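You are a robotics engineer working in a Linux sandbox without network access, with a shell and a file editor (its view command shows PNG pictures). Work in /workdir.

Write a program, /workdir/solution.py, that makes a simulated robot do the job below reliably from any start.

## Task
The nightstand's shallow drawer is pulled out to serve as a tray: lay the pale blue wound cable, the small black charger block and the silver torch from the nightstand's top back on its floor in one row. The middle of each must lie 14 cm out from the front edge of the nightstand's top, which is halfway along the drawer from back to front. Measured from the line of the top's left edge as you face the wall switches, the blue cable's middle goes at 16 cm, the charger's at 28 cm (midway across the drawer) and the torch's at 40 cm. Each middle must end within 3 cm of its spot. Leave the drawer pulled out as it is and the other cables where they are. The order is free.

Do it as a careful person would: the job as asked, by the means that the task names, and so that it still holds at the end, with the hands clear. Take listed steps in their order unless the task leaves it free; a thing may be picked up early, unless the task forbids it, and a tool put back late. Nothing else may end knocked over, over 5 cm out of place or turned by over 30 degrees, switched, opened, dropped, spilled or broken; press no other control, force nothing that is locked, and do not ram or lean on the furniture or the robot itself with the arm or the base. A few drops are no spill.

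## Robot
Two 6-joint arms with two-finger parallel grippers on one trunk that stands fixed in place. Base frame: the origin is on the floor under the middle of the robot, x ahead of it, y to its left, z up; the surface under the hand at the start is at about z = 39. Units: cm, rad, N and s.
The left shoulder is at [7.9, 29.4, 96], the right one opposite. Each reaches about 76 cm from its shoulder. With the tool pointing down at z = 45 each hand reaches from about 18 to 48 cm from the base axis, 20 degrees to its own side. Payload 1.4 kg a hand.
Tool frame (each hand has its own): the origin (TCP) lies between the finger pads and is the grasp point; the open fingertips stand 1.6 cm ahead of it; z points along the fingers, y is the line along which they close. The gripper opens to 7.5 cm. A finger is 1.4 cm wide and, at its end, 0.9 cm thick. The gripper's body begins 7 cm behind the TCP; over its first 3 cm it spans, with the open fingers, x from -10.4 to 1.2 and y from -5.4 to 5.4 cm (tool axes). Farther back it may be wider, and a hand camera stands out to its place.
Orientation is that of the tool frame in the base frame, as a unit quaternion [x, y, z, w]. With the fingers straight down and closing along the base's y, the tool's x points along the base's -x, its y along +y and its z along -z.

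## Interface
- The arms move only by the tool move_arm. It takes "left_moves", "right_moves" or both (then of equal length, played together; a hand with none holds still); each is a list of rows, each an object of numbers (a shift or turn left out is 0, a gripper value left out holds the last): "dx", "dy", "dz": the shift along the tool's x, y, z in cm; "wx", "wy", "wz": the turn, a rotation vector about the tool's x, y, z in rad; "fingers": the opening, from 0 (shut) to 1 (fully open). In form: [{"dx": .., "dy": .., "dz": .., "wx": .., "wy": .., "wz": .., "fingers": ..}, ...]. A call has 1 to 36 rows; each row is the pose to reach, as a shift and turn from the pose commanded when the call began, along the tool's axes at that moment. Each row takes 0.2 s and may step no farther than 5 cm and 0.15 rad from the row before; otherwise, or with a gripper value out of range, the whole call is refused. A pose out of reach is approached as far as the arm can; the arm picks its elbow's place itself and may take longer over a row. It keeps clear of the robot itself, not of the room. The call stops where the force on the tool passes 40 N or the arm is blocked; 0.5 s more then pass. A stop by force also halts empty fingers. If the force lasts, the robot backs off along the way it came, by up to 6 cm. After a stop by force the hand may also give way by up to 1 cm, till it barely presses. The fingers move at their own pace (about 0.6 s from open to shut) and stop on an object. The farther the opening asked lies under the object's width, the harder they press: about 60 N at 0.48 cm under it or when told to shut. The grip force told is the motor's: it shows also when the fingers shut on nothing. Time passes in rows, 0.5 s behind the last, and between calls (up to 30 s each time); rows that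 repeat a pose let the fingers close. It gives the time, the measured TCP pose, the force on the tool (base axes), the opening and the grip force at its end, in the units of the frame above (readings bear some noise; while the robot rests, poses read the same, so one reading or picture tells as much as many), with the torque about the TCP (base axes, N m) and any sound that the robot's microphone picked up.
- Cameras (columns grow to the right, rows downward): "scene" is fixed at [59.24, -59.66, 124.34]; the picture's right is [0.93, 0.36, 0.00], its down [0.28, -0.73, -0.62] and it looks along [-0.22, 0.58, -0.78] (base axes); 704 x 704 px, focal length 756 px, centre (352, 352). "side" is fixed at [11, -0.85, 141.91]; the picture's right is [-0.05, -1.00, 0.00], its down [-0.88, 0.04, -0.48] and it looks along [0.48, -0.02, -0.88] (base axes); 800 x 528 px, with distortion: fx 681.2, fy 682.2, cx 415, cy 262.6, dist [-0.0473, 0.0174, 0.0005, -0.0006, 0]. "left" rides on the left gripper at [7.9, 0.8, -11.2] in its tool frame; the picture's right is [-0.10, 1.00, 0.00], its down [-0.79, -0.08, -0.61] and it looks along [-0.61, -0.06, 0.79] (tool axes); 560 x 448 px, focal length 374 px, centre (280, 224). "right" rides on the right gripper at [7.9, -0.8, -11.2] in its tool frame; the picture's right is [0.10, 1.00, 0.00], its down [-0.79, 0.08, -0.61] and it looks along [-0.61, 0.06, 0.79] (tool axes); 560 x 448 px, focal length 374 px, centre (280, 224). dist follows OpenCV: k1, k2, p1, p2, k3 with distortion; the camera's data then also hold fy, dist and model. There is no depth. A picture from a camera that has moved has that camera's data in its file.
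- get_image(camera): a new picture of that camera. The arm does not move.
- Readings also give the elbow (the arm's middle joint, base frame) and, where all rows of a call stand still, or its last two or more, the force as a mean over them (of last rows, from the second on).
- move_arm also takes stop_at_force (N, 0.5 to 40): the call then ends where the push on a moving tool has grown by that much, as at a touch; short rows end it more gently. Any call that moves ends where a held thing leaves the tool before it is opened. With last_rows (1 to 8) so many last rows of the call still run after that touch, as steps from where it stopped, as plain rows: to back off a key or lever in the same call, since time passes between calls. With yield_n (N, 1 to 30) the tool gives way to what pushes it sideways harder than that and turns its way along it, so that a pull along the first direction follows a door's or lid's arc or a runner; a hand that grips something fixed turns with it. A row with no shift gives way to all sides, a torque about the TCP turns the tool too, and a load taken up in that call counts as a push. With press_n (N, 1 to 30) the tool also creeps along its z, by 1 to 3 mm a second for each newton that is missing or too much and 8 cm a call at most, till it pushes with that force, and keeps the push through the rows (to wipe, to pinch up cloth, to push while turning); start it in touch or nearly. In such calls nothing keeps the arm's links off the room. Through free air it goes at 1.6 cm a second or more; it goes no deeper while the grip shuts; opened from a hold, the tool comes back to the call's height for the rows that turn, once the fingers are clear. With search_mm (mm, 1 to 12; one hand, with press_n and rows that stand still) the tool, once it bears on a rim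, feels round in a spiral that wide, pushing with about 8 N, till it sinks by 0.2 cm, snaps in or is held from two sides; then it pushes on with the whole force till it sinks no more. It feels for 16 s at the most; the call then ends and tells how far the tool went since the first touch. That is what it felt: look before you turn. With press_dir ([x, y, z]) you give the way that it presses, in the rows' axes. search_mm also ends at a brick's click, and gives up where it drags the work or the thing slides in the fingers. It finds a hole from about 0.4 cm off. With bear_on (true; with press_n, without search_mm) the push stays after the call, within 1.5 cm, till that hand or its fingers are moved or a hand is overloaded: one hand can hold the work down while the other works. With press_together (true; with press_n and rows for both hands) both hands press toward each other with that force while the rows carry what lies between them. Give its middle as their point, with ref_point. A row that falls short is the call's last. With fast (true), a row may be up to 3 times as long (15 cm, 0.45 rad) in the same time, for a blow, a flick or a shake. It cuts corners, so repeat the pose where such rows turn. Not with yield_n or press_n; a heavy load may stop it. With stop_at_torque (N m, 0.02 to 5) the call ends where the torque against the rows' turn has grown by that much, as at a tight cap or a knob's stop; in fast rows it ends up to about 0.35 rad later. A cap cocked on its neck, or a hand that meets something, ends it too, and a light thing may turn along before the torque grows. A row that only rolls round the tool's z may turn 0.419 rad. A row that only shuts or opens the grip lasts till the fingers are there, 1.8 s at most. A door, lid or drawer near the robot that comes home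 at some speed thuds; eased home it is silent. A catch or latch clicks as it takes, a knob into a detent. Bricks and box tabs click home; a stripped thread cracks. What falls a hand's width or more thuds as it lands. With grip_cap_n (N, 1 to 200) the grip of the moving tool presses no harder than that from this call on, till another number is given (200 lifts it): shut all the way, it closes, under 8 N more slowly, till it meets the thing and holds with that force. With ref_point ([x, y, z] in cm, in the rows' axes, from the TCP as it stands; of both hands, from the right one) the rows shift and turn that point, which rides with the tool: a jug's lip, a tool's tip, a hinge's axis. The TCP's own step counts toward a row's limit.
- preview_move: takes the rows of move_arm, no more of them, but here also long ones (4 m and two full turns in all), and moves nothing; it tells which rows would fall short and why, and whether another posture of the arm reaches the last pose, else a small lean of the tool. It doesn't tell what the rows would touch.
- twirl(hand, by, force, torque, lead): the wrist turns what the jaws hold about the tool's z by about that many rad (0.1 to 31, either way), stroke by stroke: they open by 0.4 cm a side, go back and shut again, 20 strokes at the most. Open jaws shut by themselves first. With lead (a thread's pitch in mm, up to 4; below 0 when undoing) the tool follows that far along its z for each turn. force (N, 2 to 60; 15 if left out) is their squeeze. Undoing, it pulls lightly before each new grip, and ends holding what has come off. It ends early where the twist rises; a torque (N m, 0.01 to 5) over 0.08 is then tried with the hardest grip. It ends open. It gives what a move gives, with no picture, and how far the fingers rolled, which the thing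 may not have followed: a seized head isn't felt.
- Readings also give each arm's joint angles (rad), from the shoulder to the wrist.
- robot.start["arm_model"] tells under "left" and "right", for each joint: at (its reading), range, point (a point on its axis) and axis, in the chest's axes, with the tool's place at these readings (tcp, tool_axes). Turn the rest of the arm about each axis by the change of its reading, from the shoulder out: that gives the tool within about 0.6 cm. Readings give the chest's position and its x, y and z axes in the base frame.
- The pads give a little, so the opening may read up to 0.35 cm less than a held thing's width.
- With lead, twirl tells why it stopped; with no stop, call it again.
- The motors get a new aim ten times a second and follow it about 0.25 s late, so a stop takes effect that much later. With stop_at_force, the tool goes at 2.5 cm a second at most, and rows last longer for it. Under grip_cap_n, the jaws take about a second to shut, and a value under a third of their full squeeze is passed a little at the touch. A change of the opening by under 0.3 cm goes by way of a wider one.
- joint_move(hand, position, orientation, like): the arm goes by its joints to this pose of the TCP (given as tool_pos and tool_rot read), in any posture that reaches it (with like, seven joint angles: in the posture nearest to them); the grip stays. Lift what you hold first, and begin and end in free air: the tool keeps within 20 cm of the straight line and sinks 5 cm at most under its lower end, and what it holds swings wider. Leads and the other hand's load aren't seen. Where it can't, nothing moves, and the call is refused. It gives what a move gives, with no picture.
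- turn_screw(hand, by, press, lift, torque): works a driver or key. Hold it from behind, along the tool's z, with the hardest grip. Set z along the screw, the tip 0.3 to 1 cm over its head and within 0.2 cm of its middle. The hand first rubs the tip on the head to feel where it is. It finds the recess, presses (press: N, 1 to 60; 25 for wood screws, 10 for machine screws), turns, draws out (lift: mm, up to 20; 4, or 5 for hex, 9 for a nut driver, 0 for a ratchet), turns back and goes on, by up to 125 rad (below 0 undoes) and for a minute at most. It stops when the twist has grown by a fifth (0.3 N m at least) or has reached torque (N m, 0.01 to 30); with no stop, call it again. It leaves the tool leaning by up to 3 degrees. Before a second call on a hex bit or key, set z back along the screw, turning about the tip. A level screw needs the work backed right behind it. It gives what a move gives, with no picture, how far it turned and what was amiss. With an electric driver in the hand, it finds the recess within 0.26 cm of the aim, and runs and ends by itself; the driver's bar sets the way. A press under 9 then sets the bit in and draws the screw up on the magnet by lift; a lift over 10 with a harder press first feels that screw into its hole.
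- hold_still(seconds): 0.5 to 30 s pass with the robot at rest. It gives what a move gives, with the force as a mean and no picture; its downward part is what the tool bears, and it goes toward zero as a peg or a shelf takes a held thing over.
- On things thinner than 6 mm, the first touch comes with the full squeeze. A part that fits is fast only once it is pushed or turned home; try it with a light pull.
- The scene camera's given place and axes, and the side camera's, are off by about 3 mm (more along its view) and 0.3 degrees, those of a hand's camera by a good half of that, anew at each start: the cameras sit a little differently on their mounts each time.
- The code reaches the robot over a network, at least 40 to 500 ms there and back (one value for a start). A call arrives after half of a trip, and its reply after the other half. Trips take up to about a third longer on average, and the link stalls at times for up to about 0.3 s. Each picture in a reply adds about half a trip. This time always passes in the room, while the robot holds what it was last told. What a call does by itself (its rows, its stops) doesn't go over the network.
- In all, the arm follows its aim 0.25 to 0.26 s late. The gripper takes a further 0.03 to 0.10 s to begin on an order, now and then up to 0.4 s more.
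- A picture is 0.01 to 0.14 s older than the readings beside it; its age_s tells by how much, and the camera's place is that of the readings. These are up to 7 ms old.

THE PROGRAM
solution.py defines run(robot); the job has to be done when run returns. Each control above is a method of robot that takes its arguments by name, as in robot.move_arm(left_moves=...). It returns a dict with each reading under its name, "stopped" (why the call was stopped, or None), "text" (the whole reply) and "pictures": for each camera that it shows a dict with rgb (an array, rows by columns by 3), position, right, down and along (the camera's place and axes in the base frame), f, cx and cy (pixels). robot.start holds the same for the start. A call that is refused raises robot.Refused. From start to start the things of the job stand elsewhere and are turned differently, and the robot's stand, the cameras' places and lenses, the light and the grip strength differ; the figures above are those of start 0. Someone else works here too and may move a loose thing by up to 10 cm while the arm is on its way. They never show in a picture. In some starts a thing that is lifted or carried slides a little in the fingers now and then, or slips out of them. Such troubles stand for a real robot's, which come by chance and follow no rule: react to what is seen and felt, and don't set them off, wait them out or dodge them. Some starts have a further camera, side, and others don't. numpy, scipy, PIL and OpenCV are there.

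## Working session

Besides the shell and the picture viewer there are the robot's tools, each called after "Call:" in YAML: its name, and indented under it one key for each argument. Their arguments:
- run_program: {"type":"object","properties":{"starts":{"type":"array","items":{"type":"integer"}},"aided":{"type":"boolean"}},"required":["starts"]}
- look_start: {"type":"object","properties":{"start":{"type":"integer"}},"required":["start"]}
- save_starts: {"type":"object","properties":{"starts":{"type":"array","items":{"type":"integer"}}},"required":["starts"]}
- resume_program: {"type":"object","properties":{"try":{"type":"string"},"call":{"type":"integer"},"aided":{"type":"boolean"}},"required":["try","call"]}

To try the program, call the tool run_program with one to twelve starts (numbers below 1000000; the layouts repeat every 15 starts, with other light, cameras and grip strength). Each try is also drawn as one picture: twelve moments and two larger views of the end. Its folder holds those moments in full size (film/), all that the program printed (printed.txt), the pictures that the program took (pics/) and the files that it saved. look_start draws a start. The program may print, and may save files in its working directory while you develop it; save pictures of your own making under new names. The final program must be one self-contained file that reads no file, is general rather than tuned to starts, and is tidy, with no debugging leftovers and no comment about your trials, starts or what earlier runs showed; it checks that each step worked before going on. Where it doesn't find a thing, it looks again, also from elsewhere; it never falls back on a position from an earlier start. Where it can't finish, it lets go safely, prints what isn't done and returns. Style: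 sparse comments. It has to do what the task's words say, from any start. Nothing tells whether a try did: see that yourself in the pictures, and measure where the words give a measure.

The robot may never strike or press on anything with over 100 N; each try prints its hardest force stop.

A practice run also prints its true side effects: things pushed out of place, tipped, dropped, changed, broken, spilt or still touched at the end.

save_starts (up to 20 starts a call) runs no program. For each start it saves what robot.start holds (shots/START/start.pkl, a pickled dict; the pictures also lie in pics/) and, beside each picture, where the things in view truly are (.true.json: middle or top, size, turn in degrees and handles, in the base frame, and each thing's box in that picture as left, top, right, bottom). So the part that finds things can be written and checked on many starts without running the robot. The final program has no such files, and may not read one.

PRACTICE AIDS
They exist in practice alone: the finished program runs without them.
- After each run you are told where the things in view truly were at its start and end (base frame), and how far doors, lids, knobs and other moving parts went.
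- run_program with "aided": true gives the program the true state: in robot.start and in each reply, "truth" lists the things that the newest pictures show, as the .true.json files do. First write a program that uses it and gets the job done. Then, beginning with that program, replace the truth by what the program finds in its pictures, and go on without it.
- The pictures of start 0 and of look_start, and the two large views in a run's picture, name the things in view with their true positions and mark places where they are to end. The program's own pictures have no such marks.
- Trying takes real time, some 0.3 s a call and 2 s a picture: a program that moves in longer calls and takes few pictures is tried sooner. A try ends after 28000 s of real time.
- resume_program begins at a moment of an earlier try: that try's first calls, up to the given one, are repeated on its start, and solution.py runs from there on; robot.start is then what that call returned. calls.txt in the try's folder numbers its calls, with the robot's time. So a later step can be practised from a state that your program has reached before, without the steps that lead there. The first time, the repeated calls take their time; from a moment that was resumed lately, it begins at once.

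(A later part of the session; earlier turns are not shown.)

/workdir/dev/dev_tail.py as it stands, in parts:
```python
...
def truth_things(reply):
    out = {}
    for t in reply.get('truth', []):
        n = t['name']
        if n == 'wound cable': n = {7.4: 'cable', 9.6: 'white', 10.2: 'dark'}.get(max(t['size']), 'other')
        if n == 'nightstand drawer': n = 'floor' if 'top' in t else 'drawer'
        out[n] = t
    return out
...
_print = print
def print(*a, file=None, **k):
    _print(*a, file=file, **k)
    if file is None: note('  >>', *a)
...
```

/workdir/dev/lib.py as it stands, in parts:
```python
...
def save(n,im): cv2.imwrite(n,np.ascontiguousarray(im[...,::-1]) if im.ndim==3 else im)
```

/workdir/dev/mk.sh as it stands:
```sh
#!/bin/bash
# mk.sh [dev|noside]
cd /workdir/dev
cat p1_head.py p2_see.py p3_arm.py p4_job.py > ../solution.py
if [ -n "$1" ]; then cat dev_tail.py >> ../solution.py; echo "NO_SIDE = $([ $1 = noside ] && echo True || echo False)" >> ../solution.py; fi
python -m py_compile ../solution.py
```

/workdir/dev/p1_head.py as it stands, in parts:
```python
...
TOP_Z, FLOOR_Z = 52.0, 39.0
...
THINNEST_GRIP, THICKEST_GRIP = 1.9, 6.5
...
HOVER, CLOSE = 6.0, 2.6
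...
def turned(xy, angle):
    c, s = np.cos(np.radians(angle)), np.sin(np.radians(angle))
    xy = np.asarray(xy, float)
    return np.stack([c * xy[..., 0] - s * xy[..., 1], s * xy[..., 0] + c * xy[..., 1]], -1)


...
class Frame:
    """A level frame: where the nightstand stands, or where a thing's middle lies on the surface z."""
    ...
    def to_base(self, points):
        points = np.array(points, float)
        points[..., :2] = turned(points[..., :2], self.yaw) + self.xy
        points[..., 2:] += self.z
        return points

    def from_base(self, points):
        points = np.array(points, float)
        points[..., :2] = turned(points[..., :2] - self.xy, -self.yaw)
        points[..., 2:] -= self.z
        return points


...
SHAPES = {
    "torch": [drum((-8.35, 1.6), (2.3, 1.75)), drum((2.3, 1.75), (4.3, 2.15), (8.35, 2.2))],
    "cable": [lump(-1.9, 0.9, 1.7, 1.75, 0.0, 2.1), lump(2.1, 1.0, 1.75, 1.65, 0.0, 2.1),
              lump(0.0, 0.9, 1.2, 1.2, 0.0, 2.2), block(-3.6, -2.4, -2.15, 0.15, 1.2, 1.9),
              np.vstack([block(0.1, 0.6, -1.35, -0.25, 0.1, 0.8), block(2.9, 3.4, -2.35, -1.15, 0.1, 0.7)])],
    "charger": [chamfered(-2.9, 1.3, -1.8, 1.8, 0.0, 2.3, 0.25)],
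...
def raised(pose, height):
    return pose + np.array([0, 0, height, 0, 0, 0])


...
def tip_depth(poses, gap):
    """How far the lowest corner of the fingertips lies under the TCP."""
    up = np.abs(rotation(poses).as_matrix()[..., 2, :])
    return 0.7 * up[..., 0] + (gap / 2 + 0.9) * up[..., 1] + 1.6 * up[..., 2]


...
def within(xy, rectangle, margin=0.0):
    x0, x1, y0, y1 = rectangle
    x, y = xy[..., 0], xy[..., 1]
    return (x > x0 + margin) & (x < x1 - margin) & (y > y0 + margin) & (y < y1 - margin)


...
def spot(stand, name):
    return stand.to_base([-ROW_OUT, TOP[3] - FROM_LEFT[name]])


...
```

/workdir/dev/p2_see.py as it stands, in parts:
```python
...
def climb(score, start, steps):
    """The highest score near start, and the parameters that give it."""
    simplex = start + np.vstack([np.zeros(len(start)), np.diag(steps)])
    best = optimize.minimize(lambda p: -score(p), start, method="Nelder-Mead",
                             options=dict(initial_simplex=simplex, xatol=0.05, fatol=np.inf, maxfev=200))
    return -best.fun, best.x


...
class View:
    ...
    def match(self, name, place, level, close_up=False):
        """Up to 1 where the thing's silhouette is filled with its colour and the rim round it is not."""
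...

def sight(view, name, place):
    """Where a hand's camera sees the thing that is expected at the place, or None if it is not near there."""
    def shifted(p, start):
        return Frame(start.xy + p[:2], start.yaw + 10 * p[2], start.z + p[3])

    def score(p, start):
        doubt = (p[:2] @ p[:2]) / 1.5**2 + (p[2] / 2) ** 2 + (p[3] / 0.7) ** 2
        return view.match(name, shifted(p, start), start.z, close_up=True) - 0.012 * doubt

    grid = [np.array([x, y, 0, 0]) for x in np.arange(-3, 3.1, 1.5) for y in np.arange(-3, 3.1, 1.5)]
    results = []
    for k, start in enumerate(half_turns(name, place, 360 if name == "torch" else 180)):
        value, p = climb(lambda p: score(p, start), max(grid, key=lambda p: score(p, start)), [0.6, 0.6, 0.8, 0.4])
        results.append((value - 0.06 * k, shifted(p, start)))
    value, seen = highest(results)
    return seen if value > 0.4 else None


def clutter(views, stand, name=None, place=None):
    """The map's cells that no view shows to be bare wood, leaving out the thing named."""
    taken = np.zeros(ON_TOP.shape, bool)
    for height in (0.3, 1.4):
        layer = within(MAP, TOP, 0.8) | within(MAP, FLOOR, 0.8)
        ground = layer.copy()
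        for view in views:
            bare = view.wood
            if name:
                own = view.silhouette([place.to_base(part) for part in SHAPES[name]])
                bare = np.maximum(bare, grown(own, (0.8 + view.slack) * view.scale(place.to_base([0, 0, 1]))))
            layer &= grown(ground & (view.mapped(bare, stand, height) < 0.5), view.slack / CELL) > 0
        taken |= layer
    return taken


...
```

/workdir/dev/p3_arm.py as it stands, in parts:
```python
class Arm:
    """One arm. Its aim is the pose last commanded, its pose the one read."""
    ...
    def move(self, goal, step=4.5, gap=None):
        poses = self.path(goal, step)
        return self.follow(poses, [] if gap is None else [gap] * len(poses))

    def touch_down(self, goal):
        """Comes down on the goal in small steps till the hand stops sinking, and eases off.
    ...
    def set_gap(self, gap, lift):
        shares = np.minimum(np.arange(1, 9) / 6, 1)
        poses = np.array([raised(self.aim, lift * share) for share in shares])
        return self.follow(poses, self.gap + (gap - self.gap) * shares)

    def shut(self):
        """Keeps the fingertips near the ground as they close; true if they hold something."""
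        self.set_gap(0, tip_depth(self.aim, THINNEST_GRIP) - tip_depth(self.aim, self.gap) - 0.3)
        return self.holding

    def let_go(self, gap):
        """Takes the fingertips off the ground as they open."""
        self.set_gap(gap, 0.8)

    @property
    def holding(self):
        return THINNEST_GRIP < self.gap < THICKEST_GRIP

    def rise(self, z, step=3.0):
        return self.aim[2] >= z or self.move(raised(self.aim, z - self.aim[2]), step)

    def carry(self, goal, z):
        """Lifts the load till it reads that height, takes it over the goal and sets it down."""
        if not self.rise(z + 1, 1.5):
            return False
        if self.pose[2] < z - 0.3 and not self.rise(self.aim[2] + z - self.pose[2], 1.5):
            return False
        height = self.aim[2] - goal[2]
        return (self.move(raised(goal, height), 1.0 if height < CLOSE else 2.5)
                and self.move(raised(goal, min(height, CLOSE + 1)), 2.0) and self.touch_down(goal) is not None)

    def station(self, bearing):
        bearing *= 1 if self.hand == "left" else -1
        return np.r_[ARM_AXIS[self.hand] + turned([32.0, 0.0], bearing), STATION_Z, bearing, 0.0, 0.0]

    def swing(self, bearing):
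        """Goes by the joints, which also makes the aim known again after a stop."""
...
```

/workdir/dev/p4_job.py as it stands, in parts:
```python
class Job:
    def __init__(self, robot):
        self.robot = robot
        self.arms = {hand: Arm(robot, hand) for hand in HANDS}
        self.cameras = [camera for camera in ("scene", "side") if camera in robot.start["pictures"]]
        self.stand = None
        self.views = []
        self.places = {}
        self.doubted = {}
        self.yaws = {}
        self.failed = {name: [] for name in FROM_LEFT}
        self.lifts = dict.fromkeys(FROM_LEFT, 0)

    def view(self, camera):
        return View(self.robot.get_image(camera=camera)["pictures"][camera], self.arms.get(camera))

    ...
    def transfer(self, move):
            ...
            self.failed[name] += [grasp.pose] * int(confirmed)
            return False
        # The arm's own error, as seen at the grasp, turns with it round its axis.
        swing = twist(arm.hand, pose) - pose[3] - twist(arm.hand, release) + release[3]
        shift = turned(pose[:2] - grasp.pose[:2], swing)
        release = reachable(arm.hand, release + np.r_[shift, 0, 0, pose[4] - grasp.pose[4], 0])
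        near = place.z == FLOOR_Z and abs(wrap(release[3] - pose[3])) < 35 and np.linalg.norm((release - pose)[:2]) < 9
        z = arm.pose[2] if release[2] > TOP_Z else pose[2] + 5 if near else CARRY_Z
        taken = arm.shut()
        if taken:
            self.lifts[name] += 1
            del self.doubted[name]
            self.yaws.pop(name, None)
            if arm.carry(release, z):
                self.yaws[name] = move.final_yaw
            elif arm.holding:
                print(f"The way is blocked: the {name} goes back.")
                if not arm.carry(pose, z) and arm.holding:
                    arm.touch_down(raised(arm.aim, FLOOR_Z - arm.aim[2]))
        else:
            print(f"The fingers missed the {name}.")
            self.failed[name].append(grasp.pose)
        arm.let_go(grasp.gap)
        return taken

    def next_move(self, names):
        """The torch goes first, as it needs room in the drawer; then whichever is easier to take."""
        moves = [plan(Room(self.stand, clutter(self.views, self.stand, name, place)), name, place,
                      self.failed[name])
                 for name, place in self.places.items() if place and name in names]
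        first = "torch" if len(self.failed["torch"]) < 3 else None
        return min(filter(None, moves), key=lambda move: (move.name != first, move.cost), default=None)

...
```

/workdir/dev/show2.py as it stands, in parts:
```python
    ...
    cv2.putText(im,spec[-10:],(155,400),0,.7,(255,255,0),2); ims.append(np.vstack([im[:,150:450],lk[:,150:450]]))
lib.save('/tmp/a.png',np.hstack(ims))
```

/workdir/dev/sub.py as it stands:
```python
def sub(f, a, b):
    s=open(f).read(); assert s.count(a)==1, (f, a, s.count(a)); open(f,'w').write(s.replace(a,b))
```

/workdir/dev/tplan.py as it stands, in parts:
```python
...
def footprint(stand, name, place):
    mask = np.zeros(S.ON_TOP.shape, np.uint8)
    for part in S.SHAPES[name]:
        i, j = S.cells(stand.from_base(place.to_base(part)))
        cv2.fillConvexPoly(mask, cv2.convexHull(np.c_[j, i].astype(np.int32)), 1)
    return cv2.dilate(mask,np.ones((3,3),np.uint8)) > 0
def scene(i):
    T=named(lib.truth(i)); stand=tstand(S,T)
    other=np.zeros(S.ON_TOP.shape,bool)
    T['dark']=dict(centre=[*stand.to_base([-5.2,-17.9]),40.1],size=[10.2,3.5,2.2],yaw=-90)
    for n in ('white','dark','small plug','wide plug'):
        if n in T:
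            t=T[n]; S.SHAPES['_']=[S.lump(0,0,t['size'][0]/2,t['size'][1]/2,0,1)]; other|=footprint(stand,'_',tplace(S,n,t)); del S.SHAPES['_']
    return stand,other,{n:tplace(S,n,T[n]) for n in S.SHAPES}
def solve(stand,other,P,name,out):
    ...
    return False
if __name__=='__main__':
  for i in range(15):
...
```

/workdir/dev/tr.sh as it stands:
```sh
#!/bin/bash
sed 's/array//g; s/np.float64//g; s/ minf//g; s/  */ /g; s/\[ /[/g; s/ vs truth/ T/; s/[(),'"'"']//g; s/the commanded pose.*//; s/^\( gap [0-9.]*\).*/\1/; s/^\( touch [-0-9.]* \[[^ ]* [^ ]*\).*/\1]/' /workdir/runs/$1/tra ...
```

```bash
cd /workdir/dev; ./tr.sh 016_start44; ./tr.sh 016_start23 | head -8; ./tr.sh 016_start42 | tail -14;  ./tr.sh 016_start59 | tail -24
```

```text
#2 survey torch [67.7 -22.9]1 e0.3/1 cable [60.5 15.3]-86 e0.5/-3 charg [61.8 6.7]1 e0.3/1
 plan torch r [64.8 -22.9 54.3 1.  40.  7. ] 6.6 [41.3 -6.7 41.3 51. ] 14 #3 sight [0.8 0.4] 2 0.7 T [0.8 0.1] 3; #4 sight [0.2 -0.1] 1 0.8 T [1. 0.] 4; touch 0.17 [0.1 -0.]; gap 2.87; carry 2.87 z 59;
 >> The right arm was stopped: stopped in row 9 right hand: the held thing left the tool;  carry 0.0 z 62; gap 6.58;
#6 survey torch [61.7 -21.1]20 e0.5/3 cable [60.5 15.3]-86 e0.5/-3 charg [61.7 6.8]2 e0.2/2
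 plan torch r [59.3 -22.  54.  19.9 24.  0. ] 6.6 [41.8 -8.7 41.  59.9] 10 #7 sight [0.7 0.4] 3 0.5 T [0.7 -0.1] 6; #8 sight [0.5 0. ] 1 0.5 T [1.1 -0.1] 7; touch -0.04 [0.3 -0.]; gap 2.93; carry 2.93 z 59; carry 2.92 z 61; carry 2.92 z 45; touch 0.1 [0.5 0.3]; gap 6.55;
#10 survey torch [43.9 -7.1]58 m5.5 e0.5/2 cable [60.5 15.2]-85 e0.6/-2 charg [61.7 6.7]2 e0.3/2
 plan torch r [42.6 -9.2 41.  58.4 16.  0. ] 6.6 [41.8 -13.4 41.  38.4] 13 #11 sight [1.6 0.5] 5 0.1 T [1.5 -0. ] 7; #12 sight [0.7 0.4] -2 -0.1 T [2.2 0.4] 6; touch -0.08 [0.1 0.1]; gap 2.94; carry 2.94 z 46; carry 2.91 z 46; touch 0.13 [0.6 0.3]; gap 6.6;
#14 survey torch [44.3 -11.2]37 m1.7 e0.4/3 cable [60.5 15.2]-86 e0.6/-3 charg [61.8 6.7]1 e0.3/1
 plan cable l [60.4 16.8 54.3 -49.9 28.  4. ] 7.5 [41.4 10.4 41.3 50.1] 18
 plan charger l [60.3 6.8 53.9 -8.5 40.  0. ] 6.5 [42.2 0.7 40.9 -58.5] 9 #15 sight [1.  -1.3] 3 0.9 T [1.1 -1.6] 5; #16 sight [-0.3 0.1] 4 0.8 T [0.9 -1.5] 8; touch 0.98 [-0.1 0.]; gap 3.53; carry 3.53 z 60; carry 3.54 z 60; carry 3.54 z 45; touch 1.14 [0.1 -0.1]; gap 6.46;
#18 survey torch [44.5 -11.2]37 m1.9 e0.5/3 cable [60.4 15.3]-88 e0.5/-5 charg [43.2 -0. ]-58 m0.5 e0.2/0
 plan cable l [60.3 16.9 54.3 -51.6 28.  4. ] 7.5 [41.4 10.5 41.3 48.4] 17 #19 sight [1.  0.4] 4 0.3 T [1.3 -0. ] 0; #20 sight [-0.2 -0.1] -1 0.5 T [1.2 -0.1] -1; touch 0.15 [0.1 -0.]; gap 2.72; carry 2.7 z 60; carry 2.7 z 60; carry 2.7 z 45; touch 0.18 [-0.2 0.1]; gap 7.49;
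#22 survey torch [44.4 -11.3]38 m1.8 e0.5/4 cable [44.1 11.5]30 m1.3 e0.6/0 charg [43.3 -0.2]-59 m0.4 e0.3/-1
 >> Done: the torch lies 1.8 cm from its spot.
 >> Done: the cable lies 1.3 cm from its spot.
 >> Done: the charger lies 0.4 cm from its spot.


#2 survey torch [63.7 -16.1]0 e0.4/0 cable [53.4 21.8]122 e0.4/-3 charg [51.8 12.1]-1 e0.1/-1
 plan torch r [61.1 -16.1 54.  0.2 32.  0. ] 6.6 [31.9 -2.8 41.  50.2] 12 #3 sight [0.5 0.1] 0 -0.5 T [0.1 -0. ] 0; #4 sight [0.5 -0. ] 0 -0.6 T [0.6 -0. ] 0; touch -0.48 [0.2 0.1]; gap 2.87;
 >> The right arm was stopped: stopped in row 8 right hand: the held thing left the tool;  carry 0.0 z 60; gap 6.55;
#6 survey torch [61.6 -16.6]-1 e0.3/0 cable [53.4 21.7]121 e0.5/-4 charg [51.8 12.1]-2 e0.2/-2
 plan torch r [59.1 -16.6 54.  -0.6 28.  0. ] 6.6 [31.9 -2.8 41.  49.4] 10 #7 sight [0.1 0.1] 0 -0.4 T [-0.2 -0. ] 1; #8 sight [0.5 0. ] 0 -0.5 T [0.3 -0. ] 1; touch -0.47 [0.2 0.1]; gap 2.9; carry 2.9 z 59; carry 2.9 z 61; carry 2.9 z 44; touch 0.43 [0.4 0.4]; gap 6.65;
#10 survey torch [34.2 -0.6]50 m6.4 e0.0/1 cable [53.3 21.8]121 e0.4/-4 charg [51.8 12.1]0 e0.1/0
 plan torch r [32.6 -2.5 40.9 50.1 8.  0. ] 6.6 [31.4 -8.1 40.9 30.1] 5 #11 sight [0.5 0.4] -3 -0.7 T [0.5 0.5] -2; #12 sight [0.4 -0.2] 2 -0.8 T [0.9 0.3] 0; touch -0.14 [0.1 0.1]; gap 2.93; carry 2.89 z 46; carry 2.89 z 46; touch 0.11 [0.2 0.1]; gap 6.65;
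 plan torch r [36.9 -6.5 40.9 44.  8.  0. ] 6.6 [35.8 -8.6 40.9 34. ] 5 #11 sight [0.1 0.2] -2 -0.8 T [0.1 -0. ] -1; #12 sight [0.3 0.2] 0 -0.9 T [0.3 0.2] -1; touch -0.26 [0.1 0.1]; gap 2.95; carry 2.95 z 46; touch -0.14 [0.3 0.1]; gap 6.58;
#14 survey torch [37.7 -6.8]33 m0.4 e0.3/-0 cable [58.4 21.9]82 e0.5/-3 charg [56.7 11.8]-1 e0.2/-1
 plan cable l [57.7 22.  54.  55.2 36.  0. ] 7.5 [37.7 16.9 41.  55.2] 9
 plan charger l [55.5 11.8 54.  -0.9 24.  0. ] 6.8 [37.2 5.7 41.  -50.9] 2 #15 sight [0.5 -0.4] -3 -0.0 T [0.5 -0.6] -4; #16 sight [-0.3 -0.1] 2 0.1 T [0.3 -0.6] -2; touch 0.19 [0.1 -0.2]; gap 3.5; carry 3.5 z 60; carry 3.5 z 60; carry 3.5 z 45; touch 0.13 [-0.1 0.]; gap 6.82;
#18 survey torch [38. -6.9]35 m0.3 e0.4/2 cable [58.5 21.8]83 e0.5/-2 charg [37.8 5.6]-47 m0.9 e0.2/1
 plan cable l [57.9 22.  54.3 56.2 24.  -4. ] 7.5 [37.8 17.1 41.3 46.2] 9 #19 sight [-0.1 0.1] -5 0.3 T [-0.5 -0.1] -7; #20 sight [-0.1 -0. ] -2 0.2 T [-0.7 -0.1] -9; touch 0.03 [0. -0.]; gap 1.76;
 >> The fingers missed the cable. gap 7.53;
#22 survey torch [38. -6.9]35 m0.3 e0.3/2 cable [59.4 22.1]63 e0.5/-3 charg [37.8 5.6]-48 m0.8 e0.2/0
 plan cable l [58.8 22.2 54.  45.1 36.  0. ] 7.5 [37.5 16.7 41.  55.1] 6 #23 sight [0.  0.1] -6 0.1 T [-0.4 -0.2] -9; #24 sight [-0.2 0. ] 0 0.2 T [-0.6 -0.1] -9; touch 0.34 [0.2 -0.]; gap 2.52; carry 2.52 z 60; carry 2.54 z 61; carry 2.54 z 45; touch 0.25 [-0. 0.1]; gap 7.5;
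#26 survey torch [37.9 -6.7]33 m0.5 e0.1/-0 cable [38.8 18. ]67 m1.4 e0.5/0 charg [37.9 5.5]-50 m0.7 e0.3/-2
 >> Done: the torch lies 0.5 cm from its spot.
 >> Done: the cable lies 1.4 cm from its spot.
 >> Done: the charger lies 0.7 cm from its spot.


#2 survey torch [67.7 -22.5]0 e0.1/0 cable [60.8 15.8]-85 e0.3/-2 charg [62. 7.3]-3 e0.4/-3
 plan torch r [64.8 -22.5 54.3 0.3 40.  7. ] 6.6 [41.4 -6.  41.3 50.3] 14 #3 sight [0.4 -0. ] 4 0.6 T [0.3 0.1] 4; #4 sight [0.  0.1] 0 0.6 T [0.4 0.2] 4; touch 0.16 [0.1 0.2]; gap 2.85; carry 2.85 z 59; carry 2.85 z 61; carry 2.85 z 45; touch 0.28 [0.4 0.3]; gap 6.62;
#6 survey torch [44. -4.2]52 m7.7 e0.3/2 cable [60.8 15.9]-86 e0.3/-3 charg [62.1 7.3]-3 e0.5/-3
 plan torch r [42.4 -6.2 41.  52.5 20.  0. ] 6.6 [41.6 -7.8 41.  52.5] 16 #7 sight [1.1 0.6] 2 -0.1 T [1.4 0.5] 5; #8 sight [0.4 0.1] 0 -0.1 T [1.8 0.6] 5; touch -0.04 [0.2 0.2]; gap 2.91; carry 2.91 z 46; touch 0.03 [0.4 0.2]; gap 6.62;
#10 survey torch [43.6 -5.5]52 m6.4 e0.3/3 cable [60.7 15.9]-85 e0.2/-2 charg [62. 7.2]-2 e0.4/-2
 plan torch r [42.1 -7.5 41.  52.1 16.  0. ] 6.6 [42.  -11.5 41.  42.1] 15 #11 sight [1.3 0.6] 3 -0.3 T [1.6 0.5] 6; #12 sight [0.9 0.4] -1 -0.6 T [2.5 0.9] 5; touch -0.1 [0.1 0.2]; gap 2.9; carry 2.9 z 46; touch -0.08 [0.5 0.3]; gap 6.57;
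#14 survey torch [44. -9.]39 m3.0 e0.2/1 cable [60.7 15.9]-85 e0.2/-2 charg [62. 7.2]-2 e0.4/-2
 plan torch r [42.  -10.5 41.  38.8 12.  0. ] 6.6 [41.2 -13.4 41.  38.8] 8 #15 sight [1.2 0.4] 5 -0.4 T [1.4 0.6] 6; #16 sight [0.7 0.2] 0 -0.7 T [2.1 0.8] 6; touch -0.23 [-0.1 -0.1]; gap 2.94; carry 2.94 z 46; touch -0.15 [0.3 0.1]; gap 6.6;
#18 survey torch [43.6 -11.6]38 m0.5 e0.1/2 cable [60.7 15.8]-85 e0.2/-2 charg [62. 7.2]-2 e0.4/-2
 plan cable l [60.5 17.5 54.  -39.6 32.  0. ] 7.5 [42.4 11.7 41.  50.4] 18
 plan charger l [60.6 7.4 53.9 -11.8 40.  0. ] 6.5 [42.3 1.3 40.9 -51.8] 10 #19 sight [0.6 -1.6] 5 1.1 T [0.8 -1.3] 3; #20 sight [-1.4 -0.6] -179 0.8 T [-0.6 -1.9] -176;
 >> The charger does not lie as the survey showed.
#22 survey torch [43.8 -11.7]39 m0.6 e0.2/3 cable [60.7 15.9]-85 e0.2/-2 charg [62. 7.2]-2 e0.4/-2
 plan cable l [60.6 17.4 54.3 -49.4 28.  4. ] 7.5 [41.8 11.1 41.3 50.6] 18
 plan charger l [60.6 7.4 53.9 -12.4 40.  0. ] 6.5 [42.3 1.3 40.9 -52.4] 10 #23 sight [1.  -1.8] 4 0.9 T [1.3 -1.5] 2; #24 sight [-0.3 0. ] 2 0.8 T [1.  -1.5] 4; touch 1.03 [-0. 0.]; gap 3.52; carry 3.52 z 60; carry 3.52 z 61; carry 3.52 z 45; touch 1.1 [-0.1 0.]; gap 6.49;
#26 survey torch [43.6 -11.7]38 m0.5 e0.1/2 cable [60.7 15.9]-86 e0.2/-3 charg [43.4 0.5]-55 m0.3 e0.4/-2
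 plan cable l [60.6 17.5 54.3 -49.5 28.  4. ] 7.5 [41.8 11.1 41.3 50.5] 18 #27 sight [1.1 -0.1] 3 0.5 T [1.2 0. ] 1; #28 sight [0. -0.] 0 0.3 T [1.2 0.1] 1; touch 0.49 [-0.3 0.]; gap 2.6; carry 2.6 z 60; carry 2.6 z 60; carry 2.6 z 45; touch 0.4 [-0.1 0.1]; gap 7.47;
#30 survey torch [43.6 -11.6]38 m0.5 e0.1/2 cable [44.4 12.1]28 m1.2 e0.3/1 charg [43.4 0.5]-54 m0.4 e0.4/-1
 >> Done: the torch lies 0.5 cm from its spot.
 >> Done: the cable lies 1.2 cm from its spot.
 >> Done: the charger lies 0.4 cm from its spot.
```

```bash
cd /workdir/runs; grep -n get_image 011_start29/calls.txt | awk '{print NR": "$1}' | sed -n 43,46p; awk '$1>=232 && $1<=262' 011_start29/calls.txt | tr '\n' ';'
```

```text
43: 234:234
44: 237:237
45: 254:254
46: 255:255
232 492.7 s move_arm;233 494.0 s move_arm;234 494.3 s get_image;235 496.0 s move_arm;236 497.7 s move_arm;237 498.1 s get_image;238 499.8 s move_arm;239 501.1 s move_arm;240 502.3 s move_arm;241 503.6 s move_arm;242 504.9 s move_arm;243 506.1 s move_arm;244 507.4 s move_arm;245 508.8 s move_arm;246 512.2 s move_arm;247 514.5 s move_arm;248 519.4 s move_arm;249 520.7 s move_arm;250 523.1 s move_arm;251 524.4 s move_arm;252 527.7 s move_arm;253 530.0 s joint_move;254 530.4 s get_image;255 530.9 s get_image;256 536.5 s joint_move;257 541.9 s move_arm;258 544.4 s move_arm;259 544.8 s get_image;260 546.4 s move_arm;261 548.1 s move_arm;262 548.5 s get_image;
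```

```bash
cd /workdir/dev; cat > exp2_tail.py <<'EOF'

def run(robot):
    arm = Arm(robot, 'left'); pics = []
    def pic(): 
        r = robot.get_image(camera='left'); pics.append(r['pictures']['left']['rgb']); t = truth_things(r).get('cable'); _print('   ', t and (t['centre'], t['yaw'], t.get('tilt')), r['left_finger_force'])
    _print(arm.gap, arm.pose); pic()
    arm.rise(arm.aim[2] + 2.5, 1.0); _print('lifted', arm.gap); pic()
    for k in range(8):
        r = robot.hold_still(seconds=1.5); _print(r['time'], r['left_finger_gap'], r['stopped'], end='; ')
    pic()
    cv2.imwrite('cab.png', np.hstack(pics)[..., ::-1])
EOF
cat p1_head.py p2_see.py p3_arm.py p4_job.py dev_tail.py exp2_tail.py > ../solution.py
```

```text
(no output)
```

Call:
resume_program:
  try: "011_start29"
  call: 246
  aided: true

```text
start 29: the program crashed; ended at 507 s after 1 calls; force stops 0; side effects: hank is still touched; picture: runs/017_start29/film.png
truly, at the start (base frame, cm): charger middle [61.7, 7.0, 53.1], turned -90.0 degrees; nightstand drawer top [43.0, 0.1, 39.0], turned -90.0 degrees; torch middle [67.7, -22.6, 54.2], turned 0.0 degrees; wound cable middle [60.5, 15.8, 52.9], turned -83.0 degrees; wound cable middle [65.4, -7.1, 53.4], turned -139.0 degrees; nightstand drawer middle [45.0, 0.1, 41.9], slid to 30.0 (shut 0.0, open 30.0); wound cable middle [51.8, -17.9, 40.1], turned -90.0 degrees; small plug middle [66.8, 0.4, 52.3], turned 123.0 degrees; handset middle [41.4, -57.7, 60.6], turned -90.0 degrees; wide plug middle [78.3, -13.2, 52.4], turned -171.0 degrees
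truly, at the end (base frame, cm): charger middle [42.0, 0.6, 40.1], turned -155.0 degrees; nightstand drawer top [43.0, 0.1, 39.0], turned -90.0 degrees; torch middle [42.6, -11.0, 41.2], turned -67.0 degrees; wound cable middle [60.6, 15.1, 53.0], turned -44.0 degrees; small plug middle [66.8, 0.4, 52.3], turned 123.0 degrees; wound cable middle [65.4, -7.1, 53.4], turned -139.0 degrees; nightstand drawer middle [45.0, 0.1, 41.9], slid to 29.97 (shut 0.0, open 30.0); charging cable middle [85.0, 3.0, 52.3]; handset cord middle [17.2, -63.3, 55.9]; wide plug middle [78.3, -13.2, 52.4], turned -171.0 degrees; wound cable middle [51.8, -17.9, 40.1], turned -90.0 degrees; star key middle [37.3, -63.4, 58.5], slid to -0.0 (shut 0.0, open 0.2); zero key middle [37.3, -65.6, 58.5], slid to -0.0 (shut 0.0, open 0.2)
truly, parts that move: nightstand drawer slides from 0 (shut) to 300 (open) mm: 300 at the start, 299.7 to 300 on the way, 299.7 at the end; star key slides from 0 (shut) to 2 (open) mm: -0 at the start, -0 to -0 on the way, -0 at the end; seven key slides from 0 (shut) to 2 (open) mm: -0 at the start, -0 to -0 on the way, -0 at the end; four key slides from 0 (shut) to 2 (open) mm: -0 at the start, -0 to -0 on the way, -0 at the end; one key slides from 0 (shut) to 2 (open) mm: -0 at the start, -0 to -0 on the way, -0 at the end; zero key slides from 0 (shut) to 2 (open) mm: -0 at the start, -0 to -0 on the way, -0 at the end; hash key slides from 0 (shut) to 2 (open) mm: -0 at the start, -0 to -0 on the way, -0 at the end; eight key slides from 0 (shut) to 2 (open) mm: -0 at the start, -0 to -0 on the way, -0 at the end
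2.55 [ 60.8  15.7  54.8 -51.   32.6   3.5]
Traceback (most recent call last):
  File "solution.py", line 939, in run
    _print(arm.gap, arm.pose); pic()
                               ~~~^^
  File "solution.py", line 938, in pic
    r = robot.get_image(camera='left'); pics.append(r['pictures']['left']['rgb']); t = truth_things(r).get('cable'); _print('   ', t and (t['centre'], t['yaw'], t.get('tilt')), r['left_finger_force'])
                                                                                                                                                                                 ~^^^^^^^^^^^^^^^^^^^^^
KeyError: 'left_finger_force'
```

```bash
cd /workdir/dev; sed -i "s/, r\['left_finger_force'\])/)/" exp2_tail.py; cat p1_head.py p2_see.py p3_arm.py p4_job.py dev_tail.py exp2_tail.py > ../solution.py
```

```text
(no output)
```

Call:
resume_program:
  try: "011_start29"
  call: 246
  aided: true

```text
start 29: the program ran to its end; ended at 529 s after 12 calls; force stops 0; side effects: hank is still touched; picture: runs/018_start29/film.png
truly, at the start (base frame, cm): charger middle [61.7, 7.0, 53.1], turned -90.0 degrees; nightstand drawer top [43.0, 0.1, 39.0], turned -90.0 degrees; torch middle [67.7, -22.6, 54.2], turned 0.0 degrees; wound cable middle [60.5, 15.8, 52.9], turned -83.0 degrees; wound cable middle [65.4, -7.1, 53.4], turned -139.0 degrees; nightstand drawer middle [45.0, 0.1, 41.9], slid to 30.0 (shut 0.0, open 30.0); wound cable middle [51.8, -17.9, 40.1], turned -90.0 degrees; small plug middle [66.8, 0.4, 52.3], turned 123.0 degrees; handset middle [41.4, -57.7, 60.6], turned -90.0 degrees; wide plug middle [78.3, -13.2, 52.4], turned -171.0 degrees
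truly, at the end (base frame, cm): charger middle [42.0, 0.6, 40.1], turned -155.0 degrees; nightstand drawer top [43.0, 0.1, 39.0], turned -90.0 degrees; torch middle [42.6, -11.0, 41.2], turned -67.0 degrees; wound cable middle [60.5, 15.2, 53.7], turned -47.0 degrees; small plug middle [66.8, 0.4, 52.3], turned 123.0 degrees; wound cable middle [65.4, -7.1, 53.4], turned -139.0 degrees; nightstand drawer middle [45.0, 0.1, 41.9], slid to 29.97 (shut 0.0, open 30.0); charging cable middle [85.0, 3.0, 52.3]; handset cord middle [17.2, -63.3, 55.9]; wide plug middle [78.3, -13.2, 52.4], turned -171.0 degrees; wound cable middle [51.8, -17.9, 40.1], turned -90.0 degrees; star key middle [37.3, -63.4, 58.5], slid to -0.0 (shut 0.0, open 0.2); zero key middle [37.3, -65.6, 58.5], slid to -0.0 (shut 0.0, open 0.2)
truly, parts that move: nightstand drawer slides from 0 (shut) to 300 (open) mm: 300 at the start, 299.7 to 300 on the way, 299.7 at the end; star key slides from 0 (shut) to 2 (open) mm: -0 at the start, -0 to -0 on the way, -0 at the end; zero key slides from 0 (shut) to 2 (open) mm: -0 at the start, -0 to -0 on the way, -0 at the end
2.55 [ 60.8  15.7  54.8 -51.   32.6   3.5]
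    ([60.6, 15.1, 53.0], -44.0, 15)
lifted 1.7
    ([60.5, 15.2, 53.7], -47.0, 49)
511.0 1.7 None; 513.4 1.7 None; 515.8 1.7 None; 518.2 1.7 None; 520.6 1.7 None; 522.9 1.7 None; 525.3 1.73 None; 527.7 1.73 None;     ([60.5, 15.2, 53.7], -47.0, 50)
```

View /workdir/runs/018_start29/cab.png

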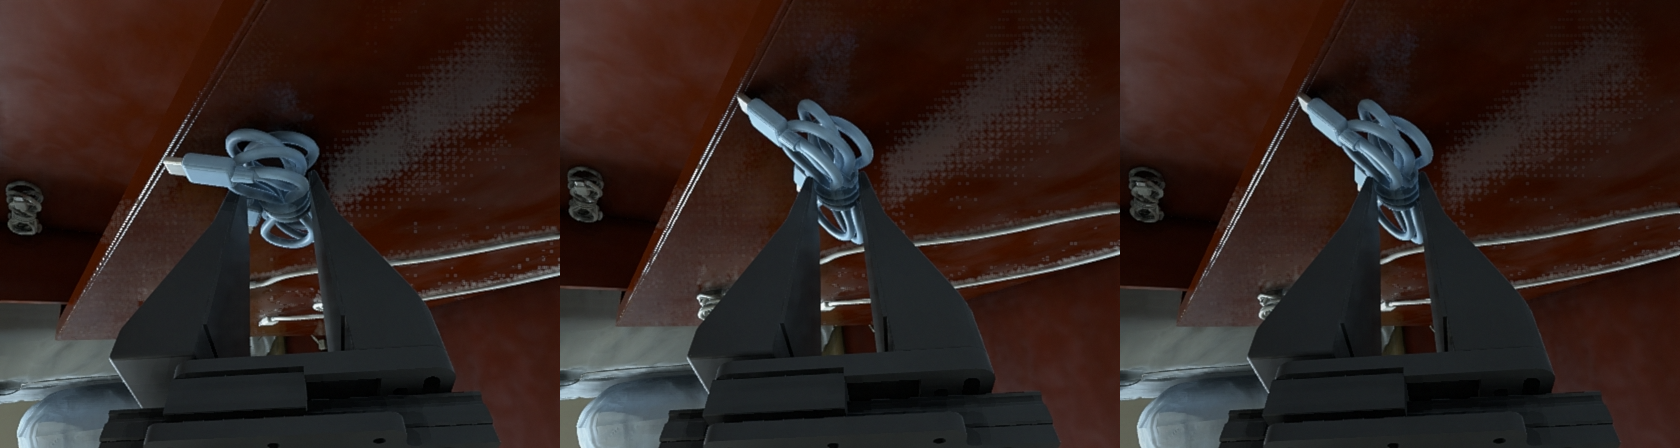

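```bash
cd /workdir/dev; python - <<'EOF'
from sub import sub
f='p2_see.py'
s=open(f).read()
a=s.index('def sight('); b=s.index('def clutter(')
s=s[:a]+'''def sight(view, name, place):
    """Where a hand's camera sees the thing that is expected at the place, or None if it is not near there."""
    def shifted(p):
        return Frame(place.xy + p[:2], place.yaw + 10 * p[2], place.z + p[3])

    def score(p):
        doubt = (p[:2] @ p[:2]) / 1.5**2 + (p[2] / 2) ** 2 + (p[3] / 0.7) ** 2
        return view.match(name, shifted(p), place.z, close_up=True) - 0.012 * doubt

    grid = [np.array([x, y, 0, 0]) for x in np.arange(-3, 3.1, 1.5) for y in np.arange(-3, 3.1, 1.5)]
    value, best = climb(score, max(grid, key=score), [0.6, 0.6, 0.8, 0.4])
    return shifted(best) if value > 0.4 else None


'''+s[b:]
open(f,'w').write(s)

f='p3_arm.py'
s=open(f).read()
a=s.index('    def shut'); b=s.index('    def station')
s=s[:a]+'''    def shut(self):
        """Keeps the fingertips near the ground as they close; true if they have taken a proper hold."""
        self.set_gap(0, tip_depth(self.aim, THINNEST_GRIP) - tip_depth(self.aim, self.gap) - 0.3)
        return THINNEST_GRIP < self.gap < THICKEST_GRIP

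    def let_go(self, gap):
        """Takes the fingertips off the ground as they open."""
        self.set_gap(gap, 0.8)

    @property
    def holding(self):
        return self.gap > 0.5

    def rise(self, z, step=3.0):
        return self.aim[2] >= z or self.move(raised(self.aim, z - self.aim[2]), step)

    def lift(self, z):
        """Lifts the load till it reads that height, a little at first; false if it gives way in the fingers."""
        gap = self.gap
        for height in (min(self.aim[2] + 3.5, z + 1), z + 1):
            if not self.rise(height, 1.5) or abs(self.gap - gap) > 0.3:
                return False
        return self.pose[2] > z - 0.3 or self.rise(self.aim[2] + z - self.pose[2], 1.5)

    def set_down(self, goal):
        """Takes the load over the goal at its present height and lowers it till it rests."""
        height = self.aim[2] - goal[2]
        return (self.move(raised(goal, height), 1.0 if height < CLOSE else 2.5)
                and self.move(raised(goal, min(height, CLOSE + 1)), 2.0) and self.touch_down(goal) is not None)

'''+s[b:]
open(f,'w').write(s)

f='p4_job.py'
s=open(f).read()
a=s.index('        taken = arm.shut()'); b=s.index('    def next_move')
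s=s[:a]+'''        del self.doubted[name]
        self.yaws.pop(name, None)
        taken = arm.shut() and arm.lift(z)
        if not taken:
            print(f"The fingers got no firm hold of the {name}.")
            self.failed[name].append(grasp.pose)
            if arm.holding and arm.pose[2] > pose[2] + 1.5:
                arm.set_down(pose)
        elif arm.set_down(release):
            self.moves[name] += 1
            self.yaws[name] = move.final_yaw
        elif arm.holding:
            print(f"The way is blocked: the {name} goes back.")
            if not (arm.lift(z) and arm.set_down(pose)) and arm.holding:
                arm.touch_down(raised(arm.aim, FLOOR_Z - arm.aim[2]))
        arm.let_go(grasp.gap)
        return taken

'''+s[b:]
s=s.replace('self.lifts','self.moves')
open(f,'w').write(s)
EOF
./mk.sh dev
cat > tdrop.py <<'EOF'
from tplan import *
from multiprocessing import Pool
def one(a):
    i,name,seed=a; rng=np.random.default_rng(seed)
    stand,other,P=scene(i)
    for n in ('torch','charger','cable'):
        if n==name: break
        P[n]=S.Frame(S.spot(stand,n),{'torch':30,'charger':-50}[n],39.)
    while 1:
        pl=S.Frame(stand.to_base([rng.uniform(-27,2),rng.uniform(-22,22)]),rng.uniform(-180,180),39.)
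        pts=stand.from_base(pl.to_base(np.vstack(S.SHAPES[name])))
        m=other.copy()
        for n in P:
            if n!=name: m|=footprint(stand,n,P[n])
        if S.within(pts,(-28.2,4,-23.55,23.55)).all() and stand.from_base(pl.xy)[0]<0 and not (footprint(stand,name,pl)&m&~S.ON_TOP).any(): break
    P[name]=pl; out=[]; ok=solve(stand,other,P,name,out)
    return i,name,stand.from_base(pl.xy),pl.yaw,ok,out,stand.xy
if __name__=='__main__':
    N=int(sys.argv[1]); jobs=[((0,1,2,4,6,9,14,4,14)[k%9],n,k) for n in sys.argv[2].split(',') for k in range(N)]
    with Pool(2) as p: R=p.map(one,jobs)
    pickle.dump(R,open('/tmp/drop.pkl','wb'))
    im=np.full((3*330,3*520,3),255,np.uint8)
    for i,name,xy,yaw,ok,out,sxy in R:
        r=list(S.SHAPES).index(name); c=int(round((sxy[0]-47)/5)); o=np.array([c*520+260,r*330+20])
        f=lambda p: tuple((o+np.array([-p[1],-p[0]])*10).astype(int).tolist())
        cv2.rectangle(im,f((0,23.5)),f((-28.2,-23.5)),(0,0,0),1); d=S.turned((1,0),yaw)*(3 if name=='torch' else 1.2)
        cv2.arrowedLine(im,f(xy-d),f(xy+d),(0,150,0) if ok else (255,0,0),2)
    lib.save('/tmp/a.png',im)
    for n in S.SHAPES: print(n,np.mean([r[4] for r in R if r[1]==n]))
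EOF
time OMP_NUM_THREADS=1 python tdrop.py 135 torch,cable,charger
```

```text
torch 0.9555555555555556
cable 0.7925925925925926
charger 0.8740740740740741
real	5m24.552s
user	10m21.966s
sys	0m16.523s
```

View /tmp/a.png

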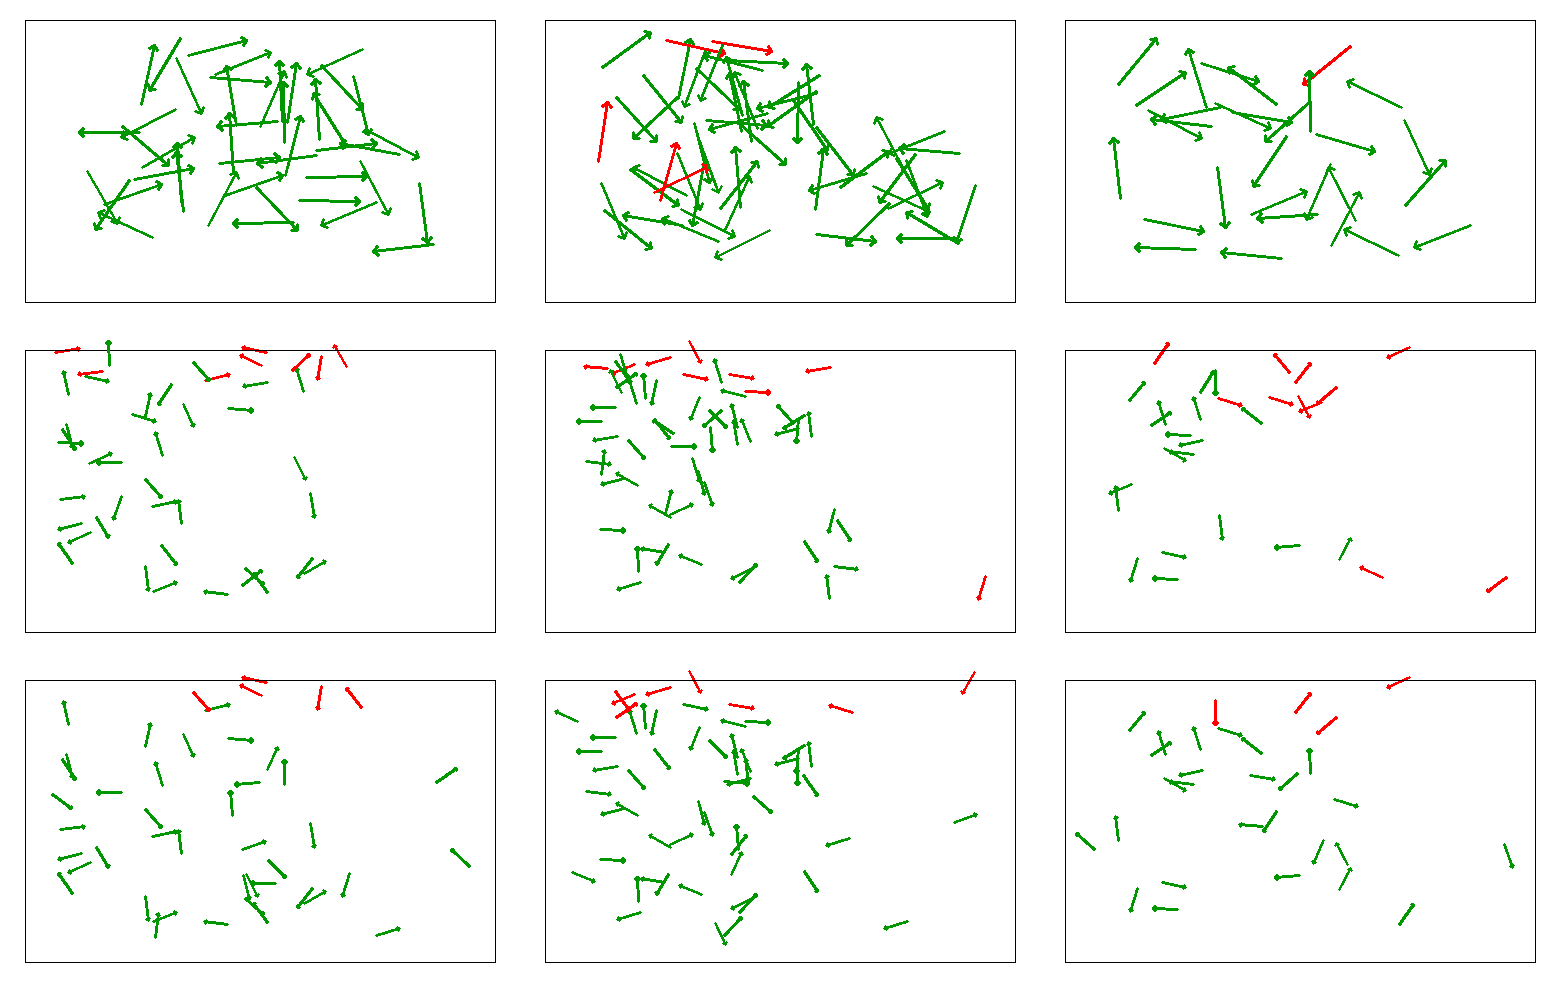

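```bash
cd /workdir/dev; ./mk.sh noside
```

```text
(no output)
```

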